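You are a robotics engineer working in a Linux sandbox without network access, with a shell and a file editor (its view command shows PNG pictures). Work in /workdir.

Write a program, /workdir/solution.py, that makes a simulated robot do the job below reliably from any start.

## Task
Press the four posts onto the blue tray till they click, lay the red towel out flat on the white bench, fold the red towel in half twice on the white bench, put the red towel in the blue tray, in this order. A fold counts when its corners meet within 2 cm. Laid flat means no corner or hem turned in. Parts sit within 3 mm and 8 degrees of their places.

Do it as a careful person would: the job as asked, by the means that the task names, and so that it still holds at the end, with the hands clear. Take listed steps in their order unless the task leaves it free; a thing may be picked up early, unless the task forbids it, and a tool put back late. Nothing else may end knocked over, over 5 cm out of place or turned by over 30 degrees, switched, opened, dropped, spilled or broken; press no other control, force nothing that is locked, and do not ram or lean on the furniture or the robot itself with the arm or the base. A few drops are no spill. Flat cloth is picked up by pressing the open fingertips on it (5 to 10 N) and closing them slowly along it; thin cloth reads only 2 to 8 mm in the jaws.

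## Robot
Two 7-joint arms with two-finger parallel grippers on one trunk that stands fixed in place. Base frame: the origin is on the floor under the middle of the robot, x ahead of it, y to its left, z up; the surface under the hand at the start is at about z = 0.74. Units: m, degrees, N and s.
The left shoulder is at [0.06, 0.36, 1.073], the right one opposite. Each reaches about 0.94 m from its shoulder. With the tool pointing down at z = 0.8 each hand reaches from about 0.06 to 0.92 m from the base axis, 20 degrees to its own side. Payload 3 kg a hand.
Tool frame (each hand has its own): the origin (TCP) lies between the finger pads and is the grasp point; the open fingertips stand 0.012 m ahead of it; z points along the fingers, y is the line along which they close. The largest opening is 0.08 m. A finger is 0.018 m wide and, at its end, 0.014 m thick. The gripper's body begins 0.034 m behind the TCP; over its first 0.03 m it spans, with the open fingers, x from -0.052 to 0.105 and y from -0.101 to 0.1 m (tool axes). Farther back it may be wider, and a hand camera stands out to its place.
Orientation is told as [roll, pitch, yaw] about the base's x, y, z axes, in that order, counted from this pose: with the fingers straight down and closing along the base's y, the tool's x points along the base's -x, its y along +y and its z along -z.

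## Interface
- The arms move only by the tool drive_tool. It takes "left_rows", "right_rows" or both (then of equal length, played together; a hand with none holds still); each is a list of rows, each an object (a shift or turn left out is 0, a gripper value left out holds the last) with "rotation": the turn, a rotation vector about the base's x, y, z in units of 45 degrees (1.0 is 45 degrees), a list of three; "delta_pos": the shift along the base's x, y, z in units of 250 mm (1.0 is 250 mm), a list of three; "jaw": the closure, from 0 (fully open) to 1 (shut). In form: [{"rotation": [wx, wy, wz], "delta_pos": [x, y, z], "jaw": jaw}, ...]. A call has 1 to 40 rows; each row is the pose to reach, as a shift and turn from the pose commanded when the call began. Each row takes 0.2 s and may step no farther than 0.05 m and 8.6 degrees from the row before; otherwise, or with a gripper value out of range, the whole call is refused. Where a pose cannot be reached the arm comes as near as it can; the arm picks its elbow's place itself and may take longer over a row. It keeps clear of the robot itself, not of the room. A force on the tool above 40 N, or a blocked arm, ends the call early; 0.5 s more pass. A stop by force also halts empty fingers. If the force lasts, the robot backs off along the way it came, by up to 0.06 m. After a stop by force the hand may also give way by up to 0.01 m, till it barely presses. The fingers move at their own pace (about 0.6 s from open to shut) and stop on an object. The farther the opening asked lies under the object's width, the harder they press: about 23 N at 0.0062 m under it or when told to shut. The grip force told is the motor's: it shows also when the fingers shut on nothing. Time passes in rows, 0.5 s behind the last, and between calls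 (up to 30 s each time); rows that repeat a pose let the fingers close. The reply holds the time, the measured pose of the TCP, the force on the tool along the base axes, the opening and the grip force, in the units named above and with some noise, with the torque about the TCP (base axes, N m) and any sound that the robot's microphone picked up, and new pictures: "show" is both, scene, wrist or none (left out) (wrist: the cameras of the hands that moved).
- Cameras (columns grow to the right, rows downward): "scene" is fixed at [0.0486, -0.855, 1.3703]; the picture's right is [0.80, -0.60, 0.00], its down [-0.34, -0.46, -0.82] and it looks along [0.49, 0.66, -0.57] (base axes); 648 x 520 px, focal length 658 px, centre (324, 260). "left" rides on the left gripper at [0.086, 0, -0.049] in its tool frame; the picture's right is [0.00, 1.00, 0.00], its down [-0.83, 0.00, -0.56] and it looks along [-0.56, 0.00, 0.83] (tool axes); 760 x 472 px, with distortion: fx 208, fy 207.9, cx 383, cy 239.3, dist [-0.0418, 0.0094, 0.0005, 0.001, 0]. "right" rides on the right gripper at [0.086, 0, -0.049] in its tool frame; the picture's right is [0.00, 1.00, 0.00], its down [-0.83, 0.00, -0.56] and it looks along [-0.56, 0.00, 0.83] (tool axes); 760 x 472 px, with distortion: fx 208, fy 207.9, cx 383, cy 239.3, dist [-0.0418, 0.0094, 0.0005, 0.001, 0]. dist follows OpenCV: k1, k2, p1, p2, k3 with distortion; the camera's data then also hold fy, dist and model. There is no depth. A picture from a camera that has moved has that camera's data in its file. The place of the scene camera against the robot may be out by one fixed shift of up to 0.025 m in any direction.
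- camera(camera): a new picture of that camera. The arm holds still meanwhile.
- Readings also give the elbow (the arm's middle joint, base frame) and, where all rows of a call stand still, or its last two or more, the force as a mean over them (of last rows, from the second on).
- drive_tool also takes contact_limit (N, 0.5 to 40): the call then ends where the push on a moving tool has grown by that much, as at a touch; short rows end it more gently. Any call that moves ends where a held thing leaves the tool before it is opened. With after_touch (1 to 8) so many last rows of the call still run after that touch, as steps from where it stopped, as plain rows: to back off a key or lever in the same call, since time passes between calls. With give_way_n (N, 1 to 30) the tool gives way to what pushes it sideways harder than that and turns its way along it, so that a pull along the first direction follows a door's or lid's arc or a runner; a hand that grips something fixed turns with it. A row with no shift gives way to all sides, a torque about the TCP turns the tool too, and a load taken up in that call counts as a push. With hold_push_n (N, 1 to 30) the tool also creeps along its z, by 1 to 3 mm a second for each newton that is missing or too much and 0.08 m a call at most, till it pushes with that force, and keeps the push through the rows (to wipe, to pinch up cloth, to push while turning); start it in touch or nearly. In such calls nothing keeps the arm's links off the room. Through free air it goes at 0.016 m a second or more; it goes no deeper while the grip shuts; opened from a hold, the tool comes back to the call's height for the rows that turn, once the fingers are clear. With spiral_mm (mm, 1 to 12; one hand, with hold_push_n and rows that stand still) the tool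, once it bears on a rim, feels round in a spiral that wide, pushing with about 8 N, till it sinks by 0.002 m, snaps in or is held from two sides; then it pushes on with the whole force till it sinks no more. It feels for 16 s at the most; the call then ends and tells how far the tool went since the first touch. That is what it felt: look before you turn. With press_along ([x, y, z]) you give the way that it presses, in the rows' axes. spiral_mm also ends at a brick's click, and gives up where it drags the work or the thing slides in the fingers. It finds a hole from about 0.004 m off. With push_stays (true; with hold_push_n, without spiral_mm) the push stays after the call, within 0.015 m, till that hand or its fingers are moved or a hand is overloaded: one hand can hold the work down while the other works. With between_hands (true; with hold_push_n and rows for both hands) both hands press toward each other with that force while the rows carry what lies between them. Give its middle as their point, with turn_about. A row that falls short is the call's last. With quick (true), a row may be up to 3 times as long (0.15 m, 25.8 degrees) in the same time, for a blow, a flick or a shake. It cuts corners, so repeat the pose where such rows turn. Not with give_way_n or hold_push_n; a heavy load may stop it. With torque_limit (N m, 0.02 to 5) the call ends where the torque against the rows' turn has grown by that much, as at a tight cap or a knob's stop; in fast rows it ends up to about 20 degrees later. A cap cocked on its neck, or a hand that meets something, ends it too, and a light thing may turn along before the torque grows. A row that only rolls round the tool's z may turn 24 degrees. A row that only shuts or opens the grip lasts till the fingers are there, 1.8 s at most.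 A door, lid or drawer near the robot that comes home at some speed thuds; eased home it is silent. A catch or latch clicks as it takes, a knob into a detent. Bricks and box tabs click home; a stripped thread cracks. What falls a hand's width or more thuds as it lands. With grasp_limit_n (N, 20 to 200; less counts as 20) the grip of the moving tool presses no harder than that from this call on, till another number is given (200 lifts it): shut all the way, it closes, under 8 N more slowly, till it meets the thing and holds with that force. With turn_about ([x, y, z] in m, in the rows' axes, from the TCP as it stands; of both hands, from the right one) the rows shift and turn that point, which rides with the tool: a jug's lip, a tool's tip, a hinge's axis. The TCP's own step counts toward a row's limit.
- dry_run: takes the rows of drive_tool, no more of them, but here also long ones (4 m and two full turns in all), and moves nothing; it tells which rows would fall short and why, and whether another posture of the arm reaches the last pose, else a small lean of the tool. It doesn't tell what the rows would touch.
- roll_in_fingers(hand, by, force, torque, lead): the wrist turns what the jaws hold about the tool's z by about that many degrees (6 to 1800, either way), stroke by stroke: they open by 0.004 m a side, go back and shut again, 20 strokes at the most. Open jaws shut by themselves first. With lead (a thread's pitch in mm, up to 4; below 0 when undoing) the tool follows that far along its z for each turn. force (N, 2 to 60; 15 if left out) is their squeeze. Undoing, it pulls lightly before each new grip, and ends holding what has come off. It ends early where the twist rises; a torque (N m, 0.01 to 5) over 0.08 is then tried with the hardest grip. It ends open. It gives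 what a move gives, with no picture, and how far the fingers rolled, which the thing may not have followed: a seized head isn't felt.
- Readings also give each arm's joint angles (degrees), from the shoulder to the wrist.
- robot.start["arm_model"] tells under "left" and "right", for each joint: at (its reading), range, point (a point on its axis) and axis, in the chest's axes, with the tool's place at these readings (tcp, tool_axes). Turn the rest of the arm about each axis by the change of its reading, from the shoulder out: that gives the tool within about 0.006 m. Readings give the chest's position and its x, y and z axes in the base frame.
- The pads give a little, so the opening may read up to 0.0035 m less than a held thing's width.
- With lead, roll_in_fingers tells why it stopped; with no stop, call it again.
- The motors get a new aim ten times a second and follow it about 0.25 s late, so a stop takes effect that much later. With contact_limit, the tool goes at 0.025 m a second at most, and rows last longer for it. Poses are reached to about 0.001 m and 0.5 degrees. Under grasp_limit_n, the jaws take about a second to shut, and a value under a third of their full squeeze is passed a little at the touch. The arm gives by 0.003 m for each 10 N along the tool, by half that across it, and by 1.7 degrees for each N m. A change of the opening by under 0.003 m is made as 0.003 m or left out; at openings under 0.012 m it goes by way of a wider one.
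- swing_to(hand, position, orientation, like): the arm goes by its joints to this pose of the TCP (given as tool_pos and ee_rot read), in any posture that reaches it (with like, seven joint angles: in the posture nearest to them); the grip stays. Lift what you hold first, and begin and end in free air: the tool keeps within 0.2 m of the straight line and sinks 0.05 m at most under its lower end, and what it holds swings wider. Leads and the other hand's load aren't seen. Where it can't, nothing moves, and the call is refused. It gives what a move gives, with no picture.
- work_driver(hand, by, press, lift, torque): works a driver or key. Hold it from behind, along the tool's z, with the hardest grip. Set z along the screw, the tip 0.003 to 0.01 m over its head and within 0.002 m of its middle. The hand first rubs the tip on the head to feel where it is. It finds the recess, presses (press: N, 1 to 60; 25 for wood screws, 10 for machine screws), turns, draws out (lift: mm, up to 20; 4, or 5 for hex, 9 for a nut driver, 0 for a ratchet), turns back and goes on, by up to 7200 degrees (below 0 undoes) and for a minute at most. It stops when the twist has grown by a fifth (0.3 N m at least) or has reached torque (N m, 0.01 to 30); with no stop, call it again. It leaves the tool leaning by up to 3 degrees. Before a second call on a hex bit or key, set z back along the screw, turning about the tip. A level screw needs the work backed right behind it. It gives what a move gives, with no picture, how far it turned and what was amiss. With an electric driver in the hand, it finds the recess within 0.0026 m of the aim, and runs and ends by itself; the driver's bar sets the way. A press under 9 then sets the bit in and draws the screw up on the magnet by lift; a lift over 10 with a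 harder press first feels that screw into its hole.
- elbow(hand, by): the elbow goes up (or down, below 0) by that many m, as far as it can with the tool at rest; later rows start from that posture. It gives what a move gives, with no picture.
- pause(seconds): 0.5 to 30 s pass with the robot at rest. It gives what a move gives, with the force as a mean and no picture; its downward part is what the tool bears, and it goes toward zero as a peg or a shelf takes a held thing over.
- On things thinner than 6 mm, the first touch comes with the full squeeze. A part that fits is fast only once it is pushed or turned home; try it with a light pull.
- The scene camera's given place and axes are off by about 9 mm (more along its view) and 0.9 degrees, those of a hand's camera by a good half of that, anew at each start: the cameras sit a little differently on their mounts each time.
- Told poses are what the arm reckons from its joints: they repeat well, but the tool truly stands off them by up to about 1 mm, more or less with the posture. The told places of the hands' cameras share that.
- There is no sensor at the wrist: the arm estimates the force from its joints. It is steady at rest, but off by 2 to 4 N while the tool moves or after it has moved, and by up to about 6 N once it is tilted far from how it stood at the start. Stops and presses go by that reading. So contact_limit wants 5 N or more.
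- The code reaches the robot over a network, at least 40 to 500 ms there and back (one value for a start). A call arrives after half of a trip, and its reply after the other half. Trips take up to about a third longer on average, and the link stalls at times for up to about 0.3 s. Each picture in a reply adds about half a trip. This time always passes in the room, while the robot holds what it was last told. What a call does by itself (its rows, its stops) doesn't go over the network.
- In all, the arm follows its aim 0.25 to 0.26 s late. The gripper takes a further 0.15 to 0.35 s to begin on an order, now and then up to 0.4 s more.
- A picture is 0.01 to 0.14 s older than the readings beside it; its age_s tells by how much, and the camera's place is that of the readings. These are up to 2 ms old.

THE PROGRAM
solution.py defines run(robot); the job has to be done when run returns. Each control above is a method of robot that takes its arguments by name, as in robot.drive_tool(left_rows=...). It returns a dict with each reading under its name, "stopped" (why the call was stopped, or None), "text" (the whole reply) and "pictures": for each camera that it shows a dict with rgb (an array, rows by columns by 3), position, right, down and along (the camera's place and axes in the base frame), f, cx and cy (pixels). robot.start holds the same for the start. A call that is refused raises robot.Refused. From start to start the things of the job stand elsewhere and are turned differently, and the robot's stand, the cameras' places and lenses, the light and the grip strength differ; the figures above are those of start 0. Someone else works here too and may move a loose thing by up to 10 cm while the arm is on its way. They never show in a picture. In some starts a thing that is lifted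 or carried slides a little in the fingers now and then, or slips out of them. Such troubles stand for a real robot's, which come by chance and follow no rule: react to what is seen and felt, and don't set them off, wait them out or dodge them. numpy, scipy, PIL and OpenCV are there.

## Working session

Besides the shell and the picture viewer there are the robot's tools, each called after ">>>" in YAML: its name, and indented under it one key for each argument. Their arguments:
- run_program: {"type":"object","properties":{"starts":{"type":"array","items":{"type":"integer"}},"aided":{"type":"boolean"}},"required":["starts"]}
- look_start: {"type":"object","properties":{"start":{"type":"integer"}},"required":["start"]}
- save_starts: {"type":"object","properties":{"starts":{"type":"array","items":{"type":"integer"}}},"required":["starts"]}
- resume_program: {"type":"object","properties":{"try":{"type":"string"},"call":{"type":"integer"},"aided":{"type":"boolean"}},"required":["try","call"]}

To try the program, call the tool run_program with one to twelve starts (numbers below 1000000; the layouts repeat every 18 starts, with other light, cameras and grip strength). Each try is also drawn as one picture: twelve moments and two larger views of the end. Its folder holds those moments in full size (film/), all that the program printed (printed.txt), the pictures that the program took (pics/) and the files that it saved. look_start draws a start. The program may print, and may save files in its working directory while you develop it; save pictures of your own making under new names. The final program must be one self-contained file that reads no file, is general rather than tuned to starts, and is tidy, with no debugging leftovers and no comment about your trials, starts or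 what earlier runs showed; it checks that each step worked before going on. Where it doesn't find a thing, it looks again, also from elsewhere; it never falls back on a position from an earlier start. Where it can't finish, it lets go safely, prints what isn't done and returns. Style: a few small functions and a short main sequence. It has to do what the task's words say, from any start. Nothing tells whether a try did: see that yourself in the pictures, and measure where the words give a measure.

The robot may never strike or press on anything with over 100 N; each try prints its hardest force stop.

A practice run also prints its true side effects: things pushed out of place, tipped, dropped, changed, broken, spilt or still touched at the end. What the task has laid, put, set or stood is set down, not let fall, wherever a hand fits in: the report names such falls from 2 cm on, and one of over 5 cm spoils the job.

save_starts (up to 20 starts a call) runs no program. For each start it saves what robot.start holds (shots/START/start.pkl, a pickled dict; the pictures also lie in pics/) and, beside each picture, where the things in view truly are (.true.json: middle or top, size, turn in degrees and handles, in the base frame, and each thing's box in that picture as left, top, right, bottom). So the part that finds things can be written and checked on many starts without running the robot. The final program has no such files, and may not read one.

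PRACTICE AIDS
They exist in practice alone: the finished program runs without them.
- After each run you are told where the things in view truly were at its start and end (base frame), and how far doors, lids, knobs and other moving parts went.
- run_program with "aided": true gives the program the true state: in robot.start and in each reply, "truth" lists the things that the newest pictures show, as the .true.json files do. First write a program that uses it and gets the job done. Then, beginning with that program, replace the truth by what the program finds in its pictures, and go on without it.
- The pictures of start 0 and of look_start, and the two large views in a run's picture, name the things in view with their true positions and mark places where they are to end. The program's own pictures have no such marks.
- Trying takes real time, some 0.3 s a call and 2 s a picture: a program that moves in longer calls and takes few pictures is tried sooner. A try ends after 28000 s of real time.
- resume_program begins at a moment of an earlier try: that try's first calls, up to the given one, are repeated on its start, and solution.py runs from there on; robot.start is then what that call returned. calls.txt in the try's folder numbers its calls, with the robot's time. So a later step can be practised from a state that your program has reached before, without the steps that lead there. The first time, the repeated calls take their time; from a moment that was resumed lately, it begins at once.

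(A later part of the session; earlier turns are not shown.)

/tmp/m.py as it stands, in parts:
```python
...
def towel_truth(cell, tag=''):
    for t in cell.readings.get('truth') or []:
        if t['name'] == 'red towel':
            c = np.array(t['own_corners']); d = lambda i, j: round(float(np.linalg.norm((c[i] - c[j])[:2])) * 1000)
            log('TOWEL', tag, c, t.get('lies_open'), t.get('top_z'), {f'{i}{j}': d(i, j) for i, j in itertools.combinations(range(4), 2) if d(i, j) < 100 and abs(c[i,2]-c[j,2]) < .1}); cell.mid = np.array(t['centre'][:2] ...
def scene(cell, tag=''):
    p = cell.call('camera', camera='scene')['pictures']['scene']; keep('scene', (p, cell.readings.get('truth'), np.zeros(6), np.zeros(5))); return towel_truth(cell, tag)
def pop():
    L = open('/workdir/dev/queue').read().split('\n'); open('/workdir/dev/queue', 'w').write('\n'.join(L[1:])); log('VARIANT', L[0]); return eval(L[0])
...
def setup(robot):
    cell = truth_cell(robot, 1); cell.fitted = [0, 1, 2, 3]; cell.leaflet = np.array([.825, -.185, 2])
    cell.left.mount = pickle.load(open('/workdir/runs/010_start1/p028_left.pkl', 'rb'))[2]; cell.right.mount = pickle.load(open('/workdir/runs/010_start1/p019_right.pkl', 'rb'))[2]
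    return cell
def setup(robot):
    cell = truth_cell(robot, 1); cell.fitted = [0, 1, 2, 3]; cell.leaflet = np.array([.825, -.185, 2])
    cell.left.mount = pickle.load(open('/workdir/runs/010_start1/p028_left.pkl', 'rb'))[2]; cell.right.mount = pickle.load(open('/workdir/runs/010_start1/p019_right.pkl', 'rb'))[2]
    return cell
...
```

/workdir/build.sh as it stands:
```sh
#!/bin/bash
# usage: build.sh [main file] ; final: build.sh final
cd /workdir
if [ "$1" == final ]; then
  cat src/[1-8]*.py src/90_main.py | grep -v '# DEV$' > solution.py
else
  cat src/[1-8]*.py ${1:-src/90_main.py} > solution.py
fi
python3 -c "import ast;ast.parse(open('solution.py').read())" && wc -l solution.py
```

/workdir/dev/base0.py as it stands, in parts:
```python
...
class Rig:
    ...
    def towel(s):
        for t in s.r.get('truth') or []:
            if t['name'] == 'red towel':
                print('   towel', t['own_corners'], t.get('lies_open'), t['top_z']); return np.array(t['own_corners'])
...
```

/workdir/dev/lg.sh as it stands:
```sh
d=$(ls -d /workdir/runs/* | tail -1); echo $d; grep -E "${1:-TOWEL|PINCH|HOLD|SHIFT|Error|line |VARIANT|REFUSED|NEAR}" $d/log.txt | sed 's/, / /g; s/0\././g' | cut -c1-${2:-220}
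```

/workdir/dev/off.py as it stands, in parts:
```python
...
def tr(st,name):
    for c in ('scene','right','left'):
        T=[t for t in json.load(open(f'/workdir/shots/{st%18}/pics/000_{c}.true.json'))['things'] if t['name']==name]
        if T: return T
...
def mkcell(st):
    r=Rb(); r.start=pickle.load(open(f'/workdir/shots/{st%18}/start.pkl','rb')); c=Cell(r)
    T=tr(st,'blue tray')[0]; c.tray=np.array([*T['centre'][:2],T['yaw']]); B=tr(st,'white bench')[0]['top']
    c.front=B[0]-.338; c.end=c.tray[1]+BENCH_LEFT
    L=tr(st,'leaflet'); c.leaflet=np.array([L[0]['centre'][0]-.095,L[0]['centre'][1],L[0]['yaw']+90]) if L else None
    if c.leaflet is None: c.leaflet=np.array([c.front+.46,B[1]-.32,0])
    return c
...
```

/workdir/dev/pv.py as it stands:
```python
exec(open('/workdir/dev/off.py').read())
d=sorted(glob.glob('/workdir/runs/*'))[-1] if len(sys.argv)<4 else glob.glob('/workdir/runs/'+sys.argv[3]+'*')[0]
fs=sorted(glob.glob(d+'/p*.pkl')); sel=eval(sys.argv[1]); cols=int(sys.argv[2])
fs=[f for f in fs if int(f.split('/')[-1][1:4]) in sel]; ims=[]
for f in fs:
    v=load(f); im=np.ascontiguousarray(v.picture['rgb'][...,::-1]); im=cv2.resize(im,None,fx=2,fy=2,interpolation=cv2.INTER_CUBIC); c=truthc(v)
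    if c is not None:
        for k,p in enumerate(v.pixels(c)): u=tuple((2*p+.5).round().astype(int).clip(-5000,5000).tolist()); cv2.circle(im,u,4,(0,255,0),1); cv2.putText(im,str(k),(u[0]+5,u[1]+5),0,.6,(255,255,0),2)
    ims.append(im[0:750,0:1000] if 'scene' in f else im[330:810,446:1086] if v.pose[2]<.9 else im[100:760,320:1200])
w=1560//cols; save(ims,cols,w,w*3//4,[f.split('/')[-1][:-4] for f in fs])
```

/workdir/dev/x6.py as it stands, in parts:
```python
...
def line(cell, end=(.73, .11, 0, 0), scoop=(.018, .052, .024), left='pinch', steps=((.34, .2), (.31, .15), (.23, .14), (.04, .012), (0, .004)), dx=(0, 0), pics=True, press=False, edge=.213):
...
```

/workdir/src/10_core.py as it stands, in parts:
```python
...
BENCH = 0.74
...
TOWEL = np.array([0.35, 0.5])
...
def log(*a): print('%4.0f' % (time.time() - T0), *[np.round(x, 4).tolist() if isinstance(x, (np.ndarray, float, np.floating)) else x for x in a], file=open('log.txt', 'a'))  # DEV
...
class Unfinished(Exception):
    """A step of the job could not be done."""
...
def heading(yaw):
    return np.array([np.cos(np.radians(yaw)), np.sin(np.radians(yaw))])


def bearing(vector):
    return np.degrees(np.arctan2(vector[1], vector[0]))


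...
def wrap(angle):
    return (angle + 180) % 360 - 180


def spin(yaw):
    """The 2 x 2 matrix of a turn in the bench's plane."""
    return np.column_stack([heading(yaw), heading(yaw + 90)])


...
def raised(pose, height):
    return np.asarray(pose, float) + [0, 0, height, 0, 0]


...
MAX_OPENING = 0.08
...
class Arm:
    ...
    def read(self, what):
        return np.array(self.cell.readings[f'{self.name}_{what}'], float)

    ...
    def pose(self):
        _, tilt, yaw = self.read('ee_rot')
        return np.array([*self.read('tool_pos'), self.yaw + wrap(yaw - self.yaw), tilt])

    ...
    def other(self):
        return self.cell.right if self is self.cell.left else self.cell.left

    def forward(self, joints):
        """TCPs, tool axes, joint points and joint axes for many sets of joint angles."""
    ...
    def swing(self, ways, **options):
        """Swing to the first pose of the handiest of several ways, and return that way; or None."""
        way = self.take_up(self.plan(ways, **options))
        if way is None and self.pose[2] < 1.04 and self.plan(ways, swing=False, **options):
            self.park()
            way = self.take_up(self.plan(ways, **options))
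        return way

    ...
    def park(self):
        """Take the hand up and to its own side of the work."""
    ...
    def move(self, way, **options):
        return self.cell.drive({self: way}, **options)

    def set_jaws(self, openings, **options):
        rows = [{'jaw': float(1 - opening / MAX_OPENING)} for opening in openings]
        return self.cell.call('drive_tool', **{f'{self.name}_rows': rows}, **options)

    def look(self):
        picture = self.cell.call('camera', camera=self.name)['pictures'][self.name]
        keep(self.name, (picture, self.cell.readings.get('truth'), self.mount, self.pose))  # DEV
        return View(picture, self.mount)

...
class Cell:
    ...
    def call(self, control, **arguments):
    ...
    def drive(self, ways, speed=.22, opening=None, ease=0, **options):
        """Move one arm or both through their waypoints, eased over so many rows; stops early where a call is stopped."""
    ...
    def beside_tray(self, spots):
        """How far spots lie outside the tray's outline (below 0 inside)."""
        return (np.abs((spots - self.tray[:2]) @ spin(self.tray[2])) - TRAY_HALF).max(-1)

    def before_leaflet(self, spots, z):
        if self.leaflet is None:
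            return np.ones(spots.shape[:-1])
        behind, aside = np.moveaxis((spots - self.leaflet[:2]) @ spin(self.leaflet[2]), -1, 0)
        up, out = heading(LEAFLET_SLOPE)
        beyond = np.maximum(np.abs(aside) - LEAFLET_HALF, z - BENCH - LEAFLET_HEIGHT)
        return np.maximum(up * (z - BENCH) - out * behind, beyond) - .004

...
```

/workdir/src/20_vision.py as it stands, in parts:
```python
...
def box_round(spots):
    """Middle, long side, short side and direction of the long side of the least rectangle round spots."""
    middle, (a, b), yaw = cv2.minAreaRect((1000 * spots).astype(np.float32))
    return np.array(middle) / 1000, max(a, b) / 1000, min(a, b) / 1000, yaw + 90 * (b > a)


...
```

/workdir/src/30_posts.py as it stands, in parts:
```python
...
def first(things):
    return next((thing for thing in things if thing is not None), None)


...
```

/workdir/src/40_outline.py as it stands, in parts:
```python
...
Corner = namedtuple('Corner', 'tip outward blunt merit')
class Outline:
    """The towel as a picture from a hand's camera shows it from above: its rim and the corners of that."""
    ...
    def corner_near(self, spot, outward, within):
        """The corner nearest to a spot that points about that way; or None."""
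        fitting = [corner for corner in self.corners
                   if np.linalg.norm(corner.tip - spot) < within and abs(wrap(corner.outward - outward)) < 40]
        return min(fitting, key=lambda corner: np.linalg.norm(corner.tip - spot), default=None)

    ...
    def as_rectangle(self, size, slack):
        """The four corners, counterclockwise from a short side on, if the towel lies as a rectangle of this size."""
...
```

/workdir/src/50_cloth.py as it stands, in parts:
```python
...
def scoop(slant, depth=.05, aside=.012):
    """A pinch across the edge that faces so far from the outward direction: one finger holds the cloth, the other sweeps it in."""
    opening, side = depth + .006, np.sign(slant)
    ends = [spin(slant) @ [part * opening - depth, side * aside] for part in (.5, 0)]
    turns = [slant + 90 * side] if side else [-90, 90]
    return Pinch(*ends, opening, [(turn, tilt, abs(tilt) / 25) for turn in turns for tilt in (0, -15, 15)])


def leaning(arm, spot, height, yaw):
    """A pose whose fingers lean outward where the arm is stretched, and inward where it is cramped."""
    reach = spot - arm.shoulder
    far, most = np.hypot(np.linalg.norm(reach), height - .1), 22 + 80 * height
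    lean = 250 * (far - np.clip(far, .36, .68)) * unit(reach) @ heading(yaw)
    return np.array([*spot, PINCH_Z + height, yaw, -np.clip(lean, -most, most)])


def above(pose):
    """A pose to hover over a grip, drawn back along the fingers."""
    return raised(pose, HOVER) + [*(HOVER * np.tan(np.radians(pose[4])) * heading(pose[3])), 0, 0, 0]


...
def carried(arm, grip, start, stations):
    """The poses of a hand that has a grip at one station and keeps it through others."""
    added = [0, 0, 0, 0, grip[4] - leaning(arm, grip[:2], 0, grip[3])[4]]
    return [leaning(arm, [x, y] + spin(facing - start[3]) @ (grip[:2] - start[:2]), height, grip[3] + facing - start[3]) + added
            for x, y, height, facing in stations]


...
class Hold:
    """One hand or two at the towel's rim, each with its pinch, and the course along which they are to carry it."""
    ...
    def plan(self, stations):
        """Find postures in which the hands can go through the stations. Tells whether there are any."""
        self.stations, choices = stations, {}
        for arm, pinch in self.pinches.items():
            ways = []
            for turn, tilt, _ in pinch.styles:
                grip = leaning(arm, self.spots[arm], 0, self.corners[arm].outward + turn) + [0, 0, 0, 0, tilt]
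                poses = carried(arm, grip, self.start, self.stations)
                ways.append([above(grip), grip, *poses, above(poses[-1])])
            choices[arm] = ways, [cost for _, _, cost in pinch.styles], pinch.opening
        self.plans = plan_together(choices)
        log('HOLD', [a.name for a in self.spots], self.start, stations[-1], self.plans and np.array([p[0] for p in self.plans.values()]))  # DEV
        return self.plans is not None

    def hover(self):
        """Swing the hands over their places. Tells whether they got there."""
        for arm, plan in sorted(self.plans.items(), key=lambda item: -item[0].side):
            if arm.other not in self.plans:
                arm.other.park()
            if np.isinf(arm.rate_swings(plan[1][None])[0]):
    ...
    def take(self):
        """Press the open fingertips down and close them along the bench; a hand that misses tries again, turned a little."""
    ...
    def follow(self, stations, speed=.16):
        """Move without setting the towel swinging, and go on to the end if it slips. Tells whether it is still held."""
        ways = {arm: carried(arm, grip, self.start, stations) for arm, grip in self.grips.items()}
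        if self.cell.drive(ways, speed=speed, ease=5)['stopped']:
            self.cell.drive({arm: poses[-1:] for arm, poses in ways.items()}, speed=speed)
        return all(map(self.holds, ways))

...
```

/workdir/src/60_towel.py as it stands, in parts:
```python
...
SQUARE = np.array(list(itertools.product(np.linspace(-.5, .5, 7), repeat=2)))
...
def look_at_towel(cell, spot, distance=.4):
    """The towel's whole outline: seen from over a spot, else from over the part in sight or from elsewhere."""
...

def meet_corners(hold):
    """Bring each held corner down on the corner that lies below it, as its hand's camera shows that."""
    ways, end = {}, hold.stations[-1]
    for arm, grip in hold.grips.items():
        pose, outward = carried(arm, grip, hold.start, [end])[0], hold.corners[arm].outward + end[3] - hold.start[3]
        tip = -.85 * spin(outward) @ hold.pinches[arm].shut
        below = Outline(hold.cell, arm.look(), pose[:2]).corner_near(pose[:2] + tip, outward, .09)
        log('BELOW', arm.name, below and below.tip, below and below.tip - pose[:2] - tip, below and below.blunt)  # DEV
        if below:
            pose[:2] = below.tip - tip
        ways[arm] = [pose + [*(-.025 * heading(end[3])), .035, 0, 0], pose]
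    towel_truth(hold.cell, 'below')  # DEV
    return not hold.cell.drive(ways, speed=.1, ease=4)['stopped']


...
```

View /workdir/v/a.png

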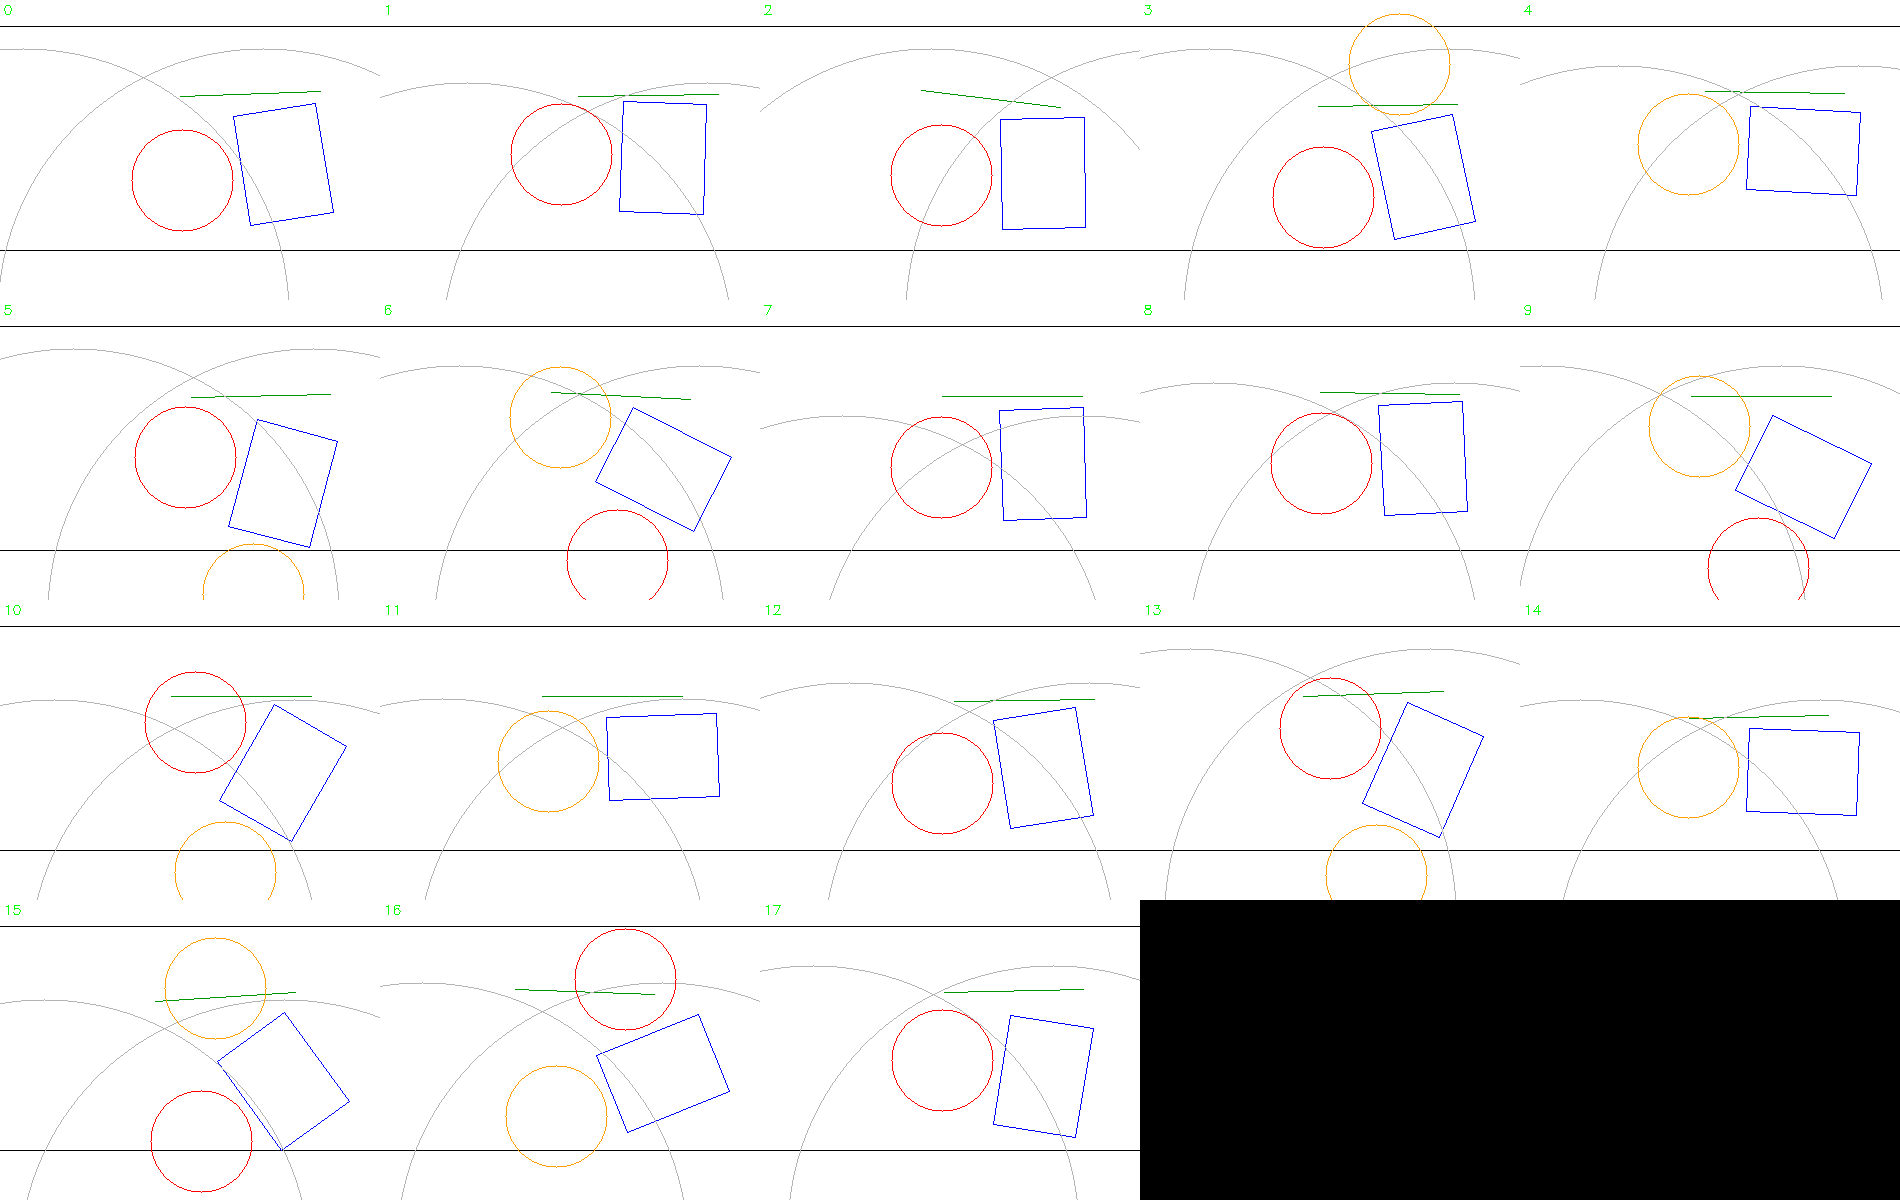

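```bash
cd /workdir; cp src/60_towel.py dev/w60.py; cp src/50_cloth.py dev/w50.py
python3 - <<'E'
s=open('src/60_towel.py').read()
s=s[:s.index('def meet_corners')]
open('src/60_towel.py','w').write(s)
E
cat > src/70_fold.py <<'E'
# ---------------------------------------------------------------- sliding and folding

# An end is held a flap's length from its hem, and a little inside its sides.
FLAP, INSET, SWEEP = 0.05, 0.012, 0.06


def slide(cell, start, goal, turn, height=.004):
    """Press the open fingertips on the towel's middle, and shift and turn it as far as one hand can."""
    for part in (1, .5, .25):
        plans = []
        for arm in (cell.left, cell.right):
            lines = [[leaning(arm, start + along * (goal - start), height, yaw + along * turn) for along in np.linspace(0, part, 4)]
                     for yaw in range(0, 360, 30)]
            ways = [[above(line[0]), *line, above(line[-1])] for line in lines]
            plans += [(cost, arm, ways) for cost, _, _ in arm.plan(ways, swing=False, alone=True, count=1)]
        for _, arm, ways in sorted(plans, key=lambda plan: plan[0]):
            arm.other.park()
            way = arm.swing(ways)
            if way is not None:
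                arm.move([raised(way[1], .03), raised(way[1], .008)], speed=.12, opening=MAX_OPENING)
                push = {'hold_push_n': 5, 'press_along': [0, 0, -1]}
                arm.set_jaws([MAX_OPENING] * 5, **push)
                arm.move(raised(way[2:-1], arm.pose[2] - way[1, 2]), speed=.06, **push)
                arm.move([raised(arm.pose, .03), way[-1]], speed=.12)
                log('SLID', arm.name, part, start, goal, turn)  # DEV
                return part
    raise Unfinished('the towel lies out of reach')


def arching(length):
    """Steps (ahead, height) that lift an end till half of the towel hangs, and carry it over the other half."""
    half = length / 2 - FLAP
    lift = half + .025
    return [(0, .03), (0, lift), lift * heading(60), (half, .07), (half + .06, .008), (half + .06 + SWEEP, .008)]


def hold_by_end(cell, pair, length):
    """The handiest hold on the two corners of an end from which the hands can fold the towel; or None."""
    facing = bearing(pair[1].tip - pair[0].tip) - 90
    places = [(corner._replace(outward=facing - slant), scoop(slant, FLAP, INSET)) for corner, slant in zip(pair, (45, -45))]
    holds = [Hold(cell, dict(zip(arms, places)), facing) for arms in itertools.permutations((cell.right, cell.left))]
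    holds = [hold for hold in holds if hold.plan(np.array([(*(hold.start[:2] - ahead * heading(facing)), height, facing)
                                                           for ahead, height in arching(length)]))]
    return min(holds, key=lambda hold: hold.cost, default=None)


def meet_corners(hold, creased=None):
    """Where the hands are to come down, by the corners that their cameras show below. A creased side stands up and misleads."""
    station, ahead, aside = hold.stations[-2], [], []
    turn = spin(station[3])
    for arm, grip in hold.grips.items():
        spot = carried(arm, grip, hold.start, [station])[0][:2]
        side = np.sign((spot - station[:2]) @ turn[:, 1])
        expected = spot + turn @ [.005 - FLAP, side * INSET]
        below = Outline(hold.cell, arm.look(), spot).corner_near(expected, station[3] + side * 135, .09)
        log('BELOW', arm.name, below and below.tip, below and (below.tip - expected) @ turn, below and below.blunt)  # DEV
        ahead.append(below and (below.tip - expected) @ turn[:, 0])
        if below and (creased is None or side * turn[:, 1] @ heading(creased) < 0):
            aside.append((below.tip - expected) @ turn[:, 1])
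    shifts = [turn @ [first([shift, *ahead, 0]), np.mean(aside or [0])] for shift in ahead]
    return {arm: carried(arm, grip, hold.start, [station + [*shift, 0, 0]])[0] for (arm, grip), shift in zip(hold.grips.items(), shifts)}


def carry_over(hold, creased=None):
    """Bring the held end down on the other one, and wipe its flap forward. Tells whether it stayed in the hands."""
    cell, back = hold.cell, np.array([*heading(hold.start[3]), 0, 0, 0])
    towel_truth(cell, 'taken')  # DEV
    hold.follow(hold.stations[:2], .14)
    scene(cell, 'up')  # DEV
    held = hold.follow(hold.stations[2:-2], .14)
    ends = meet_corners(hold, creased)
    towel_truth(cell, 'near')  # DEV
    cell.drive({arm: [raised(end + .02 * back, .025), end] for arm, end in ends.items()}, speed=.1, ease=3)
    for a in hold.grips: a.look()  # DEV
    towel_truth(cell, 'down')  # DEV
    cell.drive({arm: [end, end, end - SWEEP * back] for arm, end in ends.items()}, speed=.06, opening=.03)
    cell.drive({arm: [raised(arm.pose, .035), above(arm.pose)] for arm in ends}, speed=.12)
    return held


E
python3 - <<'E'
s=open('/workdir/src/50_cloth.py').read()
s=s.replace("""        return self.plans is not None

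""","""        return self.plans is not None

    @property
    def cost(self):
        return sum(plan[0] for plan in self.plans.values())

""")
open('/workdir/src/50_cloth.py','w').write(s)
E
cat > dev/x9.py <<'E'
def experiment(robot):
    cell = setup(robot); f, k = pop(); f(cell, **k)
def see(cell, d=.42):
    towel_truth(cell); t = look_at_towel(cell, cell.mid, d); log('BOX', *box_round(t.rim)); return t
def fold(cell, towel, size, creased=None):
    k = towel.as_rectangle(size, .035)
    hold = min(filter(None, [hold_by_end(cell, p, size[1]) for p in (k[:2], k[2:])]), key=lambda h: h.cost)
    assert hold.take(); carry_over(hold, creased); cell.call('camera', camera='scene'); return hold.start[3]
def a1(cell):
    t = see(cell); f = fold(cell, t, TOWEL); t = see(cell, .35)
    slide(cell, t.middle, t.middle + [.03, .08], 70); cell.call('camera', camera='scene'); t = see(cell, .35)
def a2(cell):
    t = see(cell); slide(cell, t.middle, t.middle + [.03, .1], -40); cell.call('camera', camera='scene'); t = see(cell)
E
echo "a1, {}
a2, {}" > dev/queue; cat dev/x_base.py dev/x9.py > /tmp/m.py; ./build.sh /tmp/m.py
```

```text
1358 solution.py
```

>>> resume_program:
  try: "011_start1"
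  call: 161
  aided: true

```text
start 1: the program ran to its end; ended at 327 s after 2 calls; force stops 0; side effects: none; picture: runs/054_start1/film.png
truly, at the start (base frame, m): blue tray middle [0.63, -0.227, 0.755], turned 88.0 degrees; yellow post middle [0.491, 0.0, 0.75], turned -133.0 degrees; yellow post middle [0.749, 0.073, 0.75], turned 139.0 degrees; yellow post middle [0.622, 0.064, 0.75], turned -41.0 degrees; yellow post middle [0.4, -0.058, 0.75], turned 81.0 degrees; red towel middle [0.621, 0.287, 0.761], its own corners [[0.538, 0.173, 0.741], [0.605, 0.211, 0.742], [0.756, 0.262, 0.741], [0.588, 0.446, 0.741]], 24% lying open; white bench top [0.693, 0.17, 0.74], turned 90.0 degrees; towel tray top [0.63, -0.227, 0.745], turned 88.0 degrees; leaflet middle [0.914, -0.182, 0.873], turned -89.0 degrees
truly, at the end (base frame, m): blue tray middle [0.631, -0.226, 0.755], turned 88.0 degrees; yellow post middle [0.782, -0.344, 0.784], turned -139.0 degrees; yellow post middle [0.474, -0.336, 0.784], turned 48.0 degrees; yellow post middle [0.48, -0.108, 0.784], turned 119.0 degrees; yellow post middle [0.788, -0.116, 0.784], turned 138.0 degrees; red towel middle [0.595, 0.249, 0.741], its own corners [[0.762, 0.512, 0.747], [0.416, 0.498, 0.745], [0.423, -0.009, 0.749], [0.772, 0.007, 0.741]], 97% lying open; white bench top [0.693, 0.17, 0.74], turned 90.0 degrees; towel tray top [0.631, -0.226, 0.745], turned 88.0 degrees
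FAILED
```

```bash
cd /workdir; bash dev/lg.sh 'TOWEL|PINCH|HOLD|BELOW|Error|line |SLID|BOX|kept'
```

```text
/workdir/runs/054_start1
 888 TOWEL  [[.762 .512 .747] [.416 .498 .745] [.423 -.009 .749] [.772 .007 .741]] .97 .752 {}
 892 kept 1 left
 892 TOWEL seen [[.762 .512 .747] [.416 .498 .745] [.423 -.009 .749] [.772 .007 .741]] .97 .752 {}
 892 BOX [.5948 .251] .514 .3546 91.9092
 892 HOLD ['right' 'left'] [.5917 .4543 .0 -267.1126] [.6078 .1347 .008 -267.1126] None
 892 HOLD ['left' 'right'] [.5917 .4543 .0 -267.1126] [.6078 .1347 .008 -267.1126] None
 892 HOLD ['right' 'left'] [.5964 .0541 .0 -88.9694] [.5907 .374 .008 -88.9694] None
 892 HOLD ['left' 'right'] [.5964 .0541 .0 -88.9694] [.5907 .374 .008 -88.9694] None
  File "solution.py" line 1340 in run
  File "solution.py" line 1347 in experiment
  File "solution.py" line 1355 in a1
    t = see(cell); f = fold(cell t TOWEL); t = see(cell .35)
  File "solution.py" line 1352 in fold
ValueError: min() iterable argument is empty
```

```bash
cd /workdir; cat > dev/tG.py <<'E'
exec(open('/workdir/dev/off.py').read())
towel_truth=lambda *a:None
class Fake(Outline):
    def __init__(s,mid,facing,size):
        s.middle=np.array(mid); sg=np.array([(1,-1),(1,1),(-1,1),(-1,-1)])
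        s.corners=[Corner(mid+spin(facing)@(g*size[::-1]/2),facing+bearing(g),0,1) for g in sg]
        s.rim=np.array([c.tip for c in s.corners]); s.area=np.prod(size)
def cellof(st):
    c=mkcell(st); c.end=tr(st,'white bench')[0]['top'][1]+.615; c.fitted=[0,1,2,3]; return c
def room(c,t,size,f):
    rim=t.middle+(SQUARE*size[::-1])@spin(f).T
    return min(c.beside_tray(rim).min()-.02,c.before_leaflet(rim,BENCH).min()-.01,rim[:,0].min()-c.front+.0)
if __name__=='__main__':
  size=eval(sys.argv[1])
  for st in map(int,sys.argv[2:]):
    c=cellof(st); t0=time.time(); print('layout',st,c.front,c.tray)
    for f in range(-180,180,30):
        out=[]
        for x in c.front+np.array([.16,.22,.28]):
            for y in c.tray[1]+np.array([.33,.41,.49,.57]):
                t=Fake(np.array([x,y]),f,size)
                if room(c,t,size,f)<0: out.append('  x '); continue
                h=hold_by_end(c,t.corners[:2],size[1]); out.append('%4.1f'%h.cost if h else '  . ')
            out.append('|')
        print('%4d'%f,' '.join(out))
    print(time.time()-t0)
E
(python3 dev/tG.py TOWEL 1 7 2 > /tmp/a.txt & python3 dev/tG.py HALF 1 7 2 > /tmp/b.txt; wait); paste /tmp/a.txt /tmp/b.txt
```

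```text
layout 1 0.3549999999999999 [ 0.63  -0.227 88.   ]	layout 1 0.3549999999999999 [ 0.63  -0.227 88.   ]
-180   x    x    x    x  |   x    x    x    x  |   x    x    .    .  |	-180   x    x    x    x  |  0.6  1.2  1.7   .  |   x    .    .    .  |
-150   x    x    x    x  |   x    x    x    x  |   x    x    x    x  |	-150   x    x    x    x  |   x    .    .    .  |   x    .    .    .  |
-120   x    x    x    x  |   x    x    x    x  |   x    x    .    .  |	-120   x    x    x    x  |   x    .    .    .  |   x    .    .    .  |
 -90   x    x    x    x  |   x   1.6   .    .  |   x    x    x    .  |	 -90  1.0  1.4   .    .  |   .   1.3   .    .  |   .   2.0   .    .  |
 -60   x    x    x    x  |   x    x    x    x  |   x    x   3.0  0.4 |	 -60   x    x    x    x  |   x   0.6  0.6  0.6 |   x   2.3  0.6   .  |
 -30   x    x    x    x  |   x    x    x    x  |   x    x    x    x  |	 -30   x    x    x    x  |   x   0.6  0.5  0.0 |   x   0.2  0.0  0.2 |
   0   x    x    x    x  |   x    x    x    x  |   x    x    .    .  |	   0   x    x    x    x  |  1.4  0.9  1.6   .  |   x    .    .    .  |
  30   x    x    x    x  |   x    x    x    x  |   x    x    x    x  |	  30   x    x    x    x  |   x    .    .    .  |   x    .    .    .  |
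  60   x    x    x    x  |   x    x    x    x  |   x    x    .    .  |	  60   x    x    x    x  |   x    .    .    .  |   x    .    .    .  |
  90   x    x    x    x  |   x    .    .    .  |   x    x    x    .  |	  90  1.5  1.5   .    .  |  2.7  1.6   .    .  |   .    .    .    .  |
 120   x    x    x    x  |   x    x    x    x  |   x    x   0.9   .  |	 120   x    x    x    x  |   x   0.6  0.6  0.8 |   x   1.6  0.6   .  |
 150   x    x    x    x  |   x    x    x    x  |   x    x    x    x  |	 150   x    x    x    x  |   x   0.6  0.6  0.1 |   x   0.5  0.0  0.1 |
3.1904189586639404	17.223257303237915
layout 7 0.455 [  0.714  -0.243 -88.   ]	layout 7 0.455 [  0.714  -0.243 -88.   ]
-180   x    x    x    x  |   x    x    x    x  |   x    x    x    .  |	-180   x    x    x    x  |   .    .    .    .  |   x    x    .    .  |
-150   x    x    x    x  |   x    x    x    x  |   x    x    x    x  |	-150   x    x    x    x  |   x    .    .    .  |   x    .    .    .  |
-120   x    x    x    x  |   x    x    x    x  |   x    x    .    .  |	-120   x    x    x    x  |   x    .    .    .  |   x    .    .    .  |
 -90   x    x    x    x  |   x    .    .    .  |   x    x    x    .  |	 -90  1.9  1.3   .    .  |   .    .    .    .  |   .    .    .    .  |
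 -60   x    x    x    x  |   x    x    x    x  |   x    x    x    .  |	 -60   x    x    x    x  |   x    .   1.0   .  |   x    .    .    .  |
 -30   x    x    x    x  |   x    x    x    x  |   x    x    x    x  |	 -30   x    x    x    x  |   x   0.7  0.1  0.8 |   x    .    .    .  |
   0   x    x    x    x  |   x    x    x    x  |   x    x    x    .  |	   0   x    x    x    x  |  1.1   .    .    .  |   x    x    .    .  |
  30   x    x    x    x  |   x    x    x    x  |   x    x    x    x  |	  30   x    x    x    x  |   x    .    .    .  |   x    .    .    .  |
  60   x    x    x    x  |   x    x    x    x  |   x    x    .    .  |	  60   x    x    x    x  |   x    .    .    .  |   x    .    .    .  |
  90   x    x    x    x  |   x    .    .    .  |   x    x    x    .  |	  90  2.0  1.8   .    .  |   .    .    .    .  |   .    .    .    .  |
 120   x    x    x    x  |   x    x    x    x  |   x    x    x    .  |	 120   x    x    x    x  |   x   2.2  0.8   .  |   x    .    .    .  |
 150   x    x    x    x  |   x    x    x    x  |   x    x    x    x  |	 150   x    x    x    x  |   x   0.4  0.0  0.6 |   x    .    .    .  |
1.8464586734771729	12.45458173751831
layout 2 0.25499999999999995 [ 0.485  0.024 91.   ]	layout 2 0.25499999999999995 [ 0.485  0.024 91.   ]
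-180   x    x    x    x  |   x    x    x    x  |   x    x    x    .  |	-180   x    x    x    x  |   .    .    .    .  |   x    x    .    .  |
-150   x    x    x    x  |   x    x    x    x  |   x    x    x    x  |	-150   x    x    x    x  |   x    .    .    .  |   x    .    .    .  |
-120   x    x    x    x  |   x    x    x    x  |   x    x    .    .  |	-120   x    x    x    x  |   x    .    .    .  |   x    .    .    .  |
 -90   x    x    x    x  |   x    .    .    .  |   x    x    x    .  |	 -90   .    .    .    .  |   .    .    .    .  |   .    .    .    .  |
 -60   x    x    x    x  |   x    x    x    x  |   x    x    x    .  |	 -60   x    x    x    x  |   x    .    .    .  |   x    x    .    .  |
 -30   x    x    x    x  |   x    x    x    x  |   x    x    x    x  |	 -30   x    x    x    x  |   x   3.0   .    .  |   x   1.5   .    .  |
   0   x    x    x    x  |   x    x    x    x  |   x    x    x    .  |	   0   x    x    x    x  |  3.7   .    .    .  |   x    x    .    .  |
  30   x    x    x    x  |   x    x    x    x  |   x    x    x    x  |	  30   x    x    x    x  |   x    .    .    .  |   x    .    .    .  |
  60   x    x    x    x  |   x    x    x    x  |   x    x    .    .  |	  60   x    x    x    x  |   x    .    .    .  |   x    .    .    .  |
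  90   x    x    x    x  |   x    .    .    .  |   x    x    x    .  |	  90   .    .    .    .  |   .    .    .    .  |   .    .    .    .  |
 120   x    x    x    x  |   x    x    x    x  |   x    x    x    .  |	 120   x    x    x    x  |   x    .    .    .  |   x    x    .    .  |
 150   x    x    x    x  |   x    x    x    x  |   x    x    x    x  |	 150   x    x    x    x  |   x    .    .    .  |   x   1.5   .    .  |
1.2696499824523926	6.825149297714233
```

```bash
cd /workdir; python3 - <<'E'
s=open('src/70_fold.py').read()
a=s.index('def hold_by_end'); b=s.index('def carry_over')
s=s[:a]+'''def hold_by_end(cell, pair, length, creased=None, inset=INSET):
    """The handiest hold on an end from which the towel can be folded; or None.
    A wide end takes a hand at each corner, a doubled one a single hand, which goes by the corner away from the crease."""
    facing = bearing(pair[1].tip - pair[0].tip) - 90
    places = [(corner._replace(outward=facing - slant), scoop(slant, FLAP, inset)) for corner, slant in zip(pair, (45, -45))
              if creased is None or heading(facing - slant) @ heading(creased) < 0]
    holds = [Hold(cell, dict(zip(arms, places)), facing) for arms in itertools.permutations((cell.right, cell.left), len(places))]
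    holds = [hold for hold in holds if hold.plan(np.array([(*(hold.start[:2] - ahead * heading(facing)), height, facing)
                                                           for ahead, height in arching(length)]))]
    return min(holds, key=lambda hold: hold.cost, default=None)


def meet_corners(hold):
    """The poses in which the hands are to come down, by the corners that their cameras show below."""
    station, shifts = hold.stations[-2], {}
    turn = spin(station[3])
    for arm, grip in hold.grips.items():
        spot, slant = carried(arm, grip, hold.start, [station])[0][:2], wrap(hold.corners[arm].outward - station[3])
        expected = spot + turn @ (spin(slant) @ hold.pinches[arm].shut * [1, -1] + [.005, 0])
        below = Outline(hold.cell, arm.look(), spot).corner_near(expected, station[3] + 3 * slant, .09)
        log('BELOW', arm.name, below and below.tip, below and (below.tip - expected) @ turn, below and below.blunt)  # DEV
        if below:
            shifts[arm] = (below.tip - expected) @ turn
    common = np.mean([*shifts.values()] or [[0, 0]], 0)
    return {arm: carried(arm, grip, hold.start, [station + [*(turn @ [shifts.get(arm, common)[0], common[1]]), 0, 0]])[0]
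            for arm, grip in hold.grips.items()}


'''+s[b:].replace('carry_over(hold, creased=None)','carry_over(hold)').replace('meet_corners(hold, creased)','meet_corners(hold)')
open('src/70_fold.py','w').write(s)
E
cat > dev/x9.py <<'E'
def experiment(robot):
    cell = setup(robot); f, k = pop(); f(cell, **k)
def see(cell, d=.42):
    cell.call('camera', camera='scene'); towel_truth(cell); t = look_at_towel(cell, cell.mid, d); log('BOX', *box_round(t.rim)); return t
STRIP = np.array([.175, .5])
def fold(cell, pairs, length, **k):
    hold = min(filter(None, [hold_by_end(cell, p, length, **k) for p in pairs]), key=lambda h: h.cost)
    assert hold.take(); carry_over(hold); return hold.start[3]
def b1(cell, inset=.075):
    t = see(cell); k = t.as_rectangle(TOWEL, .035); f = fold(cell, [k[1:3], k[3:] + k[:1]], .35); t = see(cell, .38)
    k = t.as_rectangle(STRIP, .035); f = fold(cell, [k[:2], k[2:]], .5, creased=f, inset=inset); t = see(cell, .33)
E
cat > dev/tH.py <<'E'
exec(open('/workdir/dev/tG.py').read().split("if __name__")[0])
size=np.array([.5,.35])
for st in map(int,sys.argv[1:]):
    c=cellof(st); t0=time.time(); print('layout',st,c.front,c.tray)
    for f in (-45,-30,-15,0,15,135,150,165,180,195):
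        out=[]
        for x in c.front+np.array([.2,.25,.3]):
            for y in c.tray[1]+np.array([.41,.47,.53,.59]):
                t=Fake(np.array([x,y]),f,size)
                if room(c,t,size,f)<0: out.append('  x '); continue
                h=hold_by_end(c,t.corners[:2],size[1]); out.append('%4.1f'%h.cost if h else '  . ')
            out.append('|')
        print('%4d'%f,' '.join(out))
E
(python3 dev/tH.py 1 7 0 > /tmp/a.txt & python3 dev/tH.py 2 11 9 > /tmp/b.txt; wait); paste /tmp/a.txt /tmp/b.txt
echo "b1, {}" > dev/queue; cat dev/x_base.py dev/x9.py > /tmp/m.py; ./build.sh /tmp/m.py
```

```text
layout 1 0.3549999999999999 [ 0.63  -0.227 88.   ]	layout 2 0.25499999999999995 [ 0.485  0.024 91.   ]
 -45   x    x    x    x  |   x    x    x    x  |   x    x    x    x  |	 -45   x    x    x    x  |   x    x    x    x  |   x    x    x    x  |
 -30   x    x    x    x  |   x    x    x    x  |   x   0.9  0.8  1.0 |	 -30   x    x    x    x  |   x    x    x    x  |   x   0.7  1.6   .  |
 -15   x    x    x    x  |   x   0.0  0.0  0.0 |   x   0.2  0.3  0.4 |	 -15   x    x    x    x  |   x   1.4  0.7   .  |   x   1.4   .    .  |
   0  1.8  0.8  0.6  0.2 |  1.0  0.6  0.7  0.8 |   x    x    .    .  |	   0  1.7  0.4   .    .  |  2.1   .    .    .  |   x    x    x    x  |
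  15   x    x    x    x  |   x    .    .    .  |   x    x    .    .  |	  15   x    x    x    x  |   x    x    x    .  |   x    x    x    x  |
 135   x    x    x    x  |   x    x    x    x  |   x    x    x    x  |	 135   x    x    x    x  |   x    x    x    x  |   x    x    x    x  |
 150   x    x    x    x  |   x    x    x    x  |   x   0.7  0.6  0.7 |	 150   x    x    x    x  |   x    x    x    x  |   x   1.1  1.8   .  |
 165   x    x    x    x  |   x   0.0  0.0  0.0 |   x   0.1  0.1  0.3 |	 165   x    x    x    x  |   x   0.9  0.6   .  |   x   1.1  1.1   .  |
 180  2.5  1.3  0.7  0.2 |  0.8  1.0  0.3  0.6 |   x    x    .    .  |	 180  1.4  0.3  2.5   .  |  1.5   .    .    .  |   x    x    x    x  |
 195   x    x    x    x  |   x    .    .    .  |   x    x    .    .  |	 195   x    x    x    x  |   x    x    x    .  |   x    x    x    x  |
layout 7 0.455 [  0.714  -0.243 -88.   ]	layout 11 0.40499999999999997 [   0.684   -0.304 -178.   ]
 -45   x    x    x    x  |   x    x    x    x  |   x    x    x    x  |	 -45   x    x    x    x  |   x    x    x    x  |   x    x    x    x  |
 -30   x    x    x    x  |   x    x    x    x  |   x    .    .    .  |	 -30   x    x    x    x  |   x    x    x    x  |   x    x    .    .  |
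 -15   x    x    x    x  |   x    .    .    .  |   x    .    .    .  |	 -15   x    x    x    x  |   x    x   0.2  0.2 |   x    x    .    .  |
   0  1.3  0.5  1.3   .  |   .    .    .    .  |   x    x    x    .  |	   0   x   0.4  0.2  0.2 |   x   0.6   .   2.0 |   x    x    x    x  |
  15   x    x    x    x  |   x    x    .    .  |   x    x    .    .  |	  15   x    x    x    x  |   x    x    x    .  |   x    x    x    .  |
 135   x    x    x    x  |   x    x    x    x  |   x    x    x    x  |	 135   x    x    x    x  |   x    x    x    x  |   x    x    x    x  |
 150   x    x    x    x  |   x    x    x    x  |   x    .    .    .  |	 150   x    x    x    x  |   x    x    x    x  |   x    x    .    .  |
 165   x    x    x    x  |   x    .    .    .  |   x    .    .    .  |	 165   x    x    x    x  |   x    x   0.0  0.1 |   x    x    .    .  |
 180  0.8  0.4  1.1   .  |   .    .    .    .  |   x    x    x    .  |	 180   x   0.5  0.3  0.2 |   x   0.2  0.5  1.4 |   x    x    x    x  |
 195   x    x    x    x  |   x    x    .    .  |   x    x    .    .  |	 195   x    x    x    x  |   x    x    x    .  |   x    x    x    .  |
layout 0 0.25499999999999995 [  0.511  -0.421 -81.   ]	layout 9 0.305 [  0.524  -0.426 154.   ]
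 -45   x    x    x    x  |   x    x    x    x  |   x    x    x    x  |	 -45   x    x    x    x  |   x    x    x    x  |   x    x    x    x  |
 -30   x    x    x    x  |   x    x    x    x  |   x   1.2  0.5  0.1 |	 -30   x    x    x    x  |   x    x    x    x  |   x   1.1  0.3  0.0 |
 -15   x    x    x    x  |   x   2.4  1.7  1.5 |   x   1.0  0.8  0.3 |	 -15   x    x    x    x  |   x   1.0  0.8  0.4 |   x    x   0.2  0.0 |
   0   x    .    .    .  |   x   4.2   .   3.8 |   x    x    x   3.3 |	   0   x   4.1   .   3.8 |   x   2.3  2.2  2.0 |   x    x    x    x  |
  15   x    x    x    x  |   x    x    .    .  |   x    x    x    .  |	  15   x    x    x    x  |   x    x    x   4.2 |   x    x    x    .  |
 135   x    x    x    x  |   x    x    x    x  |   x    x    x    x  |	 135   x    x    x    x  |   x    x    x    x  |   x    x    x    x  |
 150   x    x    x    x  |   x    x    x    x  |   x   1.0  0.5  0.1 |	 150   x    x    x    x  |   x    x    x    x  |   x   0.9  0.2  0.0 |
 165   x    x    x    x  |   x   3.2  2.3  1.5 |   x   1.3  0.9  0.4 |	 165   x    x    x    x  |   x   1.4  0.9  0.5 |   x    x   0.3  0.1 |
 180   x    .    .    .  |   x   5.8   .    .  |   x    x    x   3.7 |	 180   x   5.8   .    .  |   x   2.5  2.5  2.2 |   x    x    x    x  |
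 195   x    x    x    x  |   x    x    .    .  |   x    x    x    .  |	 195   x    x    x    x  |   x    x    x    .  |   x    x    x    .  |
1357 solution.py
```

>>> resume_program:
  try: "011_start1"
  call: 161
  aided: true

```text
start 1: the program ran to its end; ended at 390 s after 42 calls; force stops 0; side effects: none; picture: runs/055_start1/film.png
truly, at the start (base frame, m): blue tray middle [0.63, -0.227, 0.755], turned 88.0 degrees; yellow post middle [0.491, 0.0, 0.75], turned -133.0 degrees; yellow post middle [0.749, 0.073, 0.75], turned 139.0 degrees; yellow post middle [0.622, 0.064, 0.75], turned -41.0 degrees; yellow post middle [0.4, -0.058, 0.75], turned 81.0 degrees; red towel middle [0.621, 0.287, 0.761], its own corners [[0.538, 0.173, 0.741], [0.605, 0.211, 0.742], [0.756, 0.262, 0.741], [0.588, 0.446, 0.741]], 24% lying open; white bench top [0.693, 0.17, 0.74], turned 90.0 degrees; towel tray top [0.63, -0.227, 0.745], turned 88.0 degrees; leaflet middle [0.914, -0.182, 0.873], turned -89.0 degrees
truly, at the end (base frame, m): blue tray middle [0.631, -0.226, 0.755], turned 88.0 degrees; yellow post middle [0.782, -0.344, 0.784], turned -139.0 degrees; yellow post middle [0.474, -0.336, 0.784], turned 48.0 degrees; yellow post middle [0.48, -0.108, 0.784], turned 119.0 degrees; yellow post middle [0.788, -0.116, 0.784], turned 138.0 degrees; red towel middle [0.582, 0.237, 0.746], its own corners [[0.531, 0.132, 0.748], [0.522, 0.139, 0.748], [0.487, 0.083, 0.747], [0.506, 0.092, 0.758]], 29% lying open; white bench top [0.693, 0.17, 0.74], turned 90.0 degrees; towel tray top [0.631, -0.226, 0.745], turned 88.0 degrees
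```

```bash
cd /workdir; bash dev/lg.sh 'TOWEL|PINCH|HOLD|BELOW|Error|line |SLID|BOX|kept|AIM'
```

```text
/workdir/runs/055_start1
   2 TOWEL  [[.762 .512 .747] [.416 .498 .745] [.423 -.009 .749] [.772 .007 .741]] .97 .752 {}
   5 kept 1 left
   5 TOWEL seen [[.762 .512 .747] [.416 .498 .745] [.423 -.009 .749] [.772 .007 .741]] .97 .752 {}
   5 BOX [.5949 .251] .514 .3547 91.9092
   5 HOLD ['right' 'left'] [.4723 .2491 .0 -179.0578] [.7172 .2532 .008 -179.0578] None
   6 HOLD ['left' 'right'] [.4723 .2491 .0 -179.0578] [.7172 .2532 .008 -179.0578] [.3495 .0]
   6 HOLD ['right' 'left'] [.7141 .2594 .0 .9495] [.4692 .2553 .008 .9495] [.0 .3286]
   6 HOLD ['left' 'right'] [.7141 .2594 .0 .9495] [.4692 .2553 .008 .9495] None
  17 kept 2 right
  17 AIM right 0 [.0021 -.0041] .0038
  19 kept 3 left
  19 AIM left 0 [-.0019 .0005] .0024
  40 PINCH ['right' 'left'] [.0101 .0029]
  40 TOWEL taken [[.709 .51 .752] [.419 .501 .745] [.424 -.01 .747] [.724 .01 .747]] .89 .767 {}
  54 kept 4 scene
  54 TOWEL up [[.71 .51 .895] [.474 .505 .745] [.474 .001 .747] [.722 .012 .892]] .73 .911 {}
  65 kept 5 right
  65 BELOW right [.4775 .0087] [-.0108 .0066] .0042
  67 kept 6 left
  68 BELOW left [.4754 .5] [-.0047 -.0088] .0031
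  68 TOWEL near [[.586 .508 .817] [.474 .505 .745] [.475 .001 .747] [.598 .009 .813]] .54 .831 {}
  81 kept 7 right
  83 kept 8 left
  83 TOWEL down [[.521 .506 .754] [.474 .505 .745] [.471 .0 .747] [.526 .006 .751]] .5 .77 {'01': 47 '23': 55}
  99 TOWEL  [[.478 .499 .749] [.475 .506 .745] [.471 .001 .746] [.491 .008 .758]] .5 .758 {'01': 8 '23': 21}
 107 kept 9 left
 108 TOWEL seen [[.478 .499 .749] [.475 .506 .745] [.471 .001 .746] [.491 .008 .758]] .5 .758 {'01': 8 '23': 21}
 108 BOX [.5637 .2545] .5295 .1871 9.1929
 108 HOLD ['right'] [.5557 .4623 .0 -264.2338] [.5879 .1439 .008 -264.2338] None
 108 HOLD ['left'] [.5557 .4623 .0 -264.2338] [.5879 .1439 .008 -264.2338] [.0]
 108 HOLD ['right'] [.5497 .0458 .0 -94.4783] [.5747 .3649 .008 -94.4783] None
 108 HOLD ['left'] [.5497 .0458 .0 -94.4783] [.5747 .3649 .008 -94.4783] [.0]
 112 kept 10 left
 112 AIM left 0 [-.0018 -.0031] .0018
 139 PINCH ['left'] [.0043]
 139 TOWEL taken [[.491 .473 .779] [.49 .487 .766] [.472 .002 .746] [.492 .009 .758]] .48 .779 {'01': 14 '23': 21}
 157 kept 11 scene
 157 TOWEL up [[.488 .477 .99] [.494 .496 .969] [.474 .103 .746] [.494 .111 .758]] .38 .993 {'01': 20 '23': 22}
 179 kept 12 left
 179 BELOW left None None None
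 179 TOWEL near [[.509 .276 .827] [.509 .287 .812] [.474 .103 .746] [.494 .111 .758]] .3 .832 {'01': 11 '23': 22}
 195 kept 13 left
 195 TOWEL down [[.514 .21 .769] [.513 .22 .769] [.474 .101 .747] [.494 .108 .758]] .29 .779 {'01': 10 '23': 21}
 213 TOWEL  [[.531 .132 .748] [.522 .139 .748] [.487 .083 .747] [.506 .092 .758]] .29 .784 {'01': 11 '02': 66 '03': 47 '12': 66 '13': 50 '23': 21}
 217 kept 14 left
 218 TOWEL seen [[.531 .132 .748] [.522 .139 .748] [.487 .083 .747] [.506 .092 .758]] .29 .784 {'01': 11 '02': 66 '03': 47 '12': 66 '13': 50 '23': 21}
 218 BOX [.5781 .2254] .2961 .1931 91.9637
```

```bash
cd /workdir; python3 dev/pv.py '[1,4,5,6,7,8,9,10,11,12,13,14]' 4
```

```text
(no output)
```

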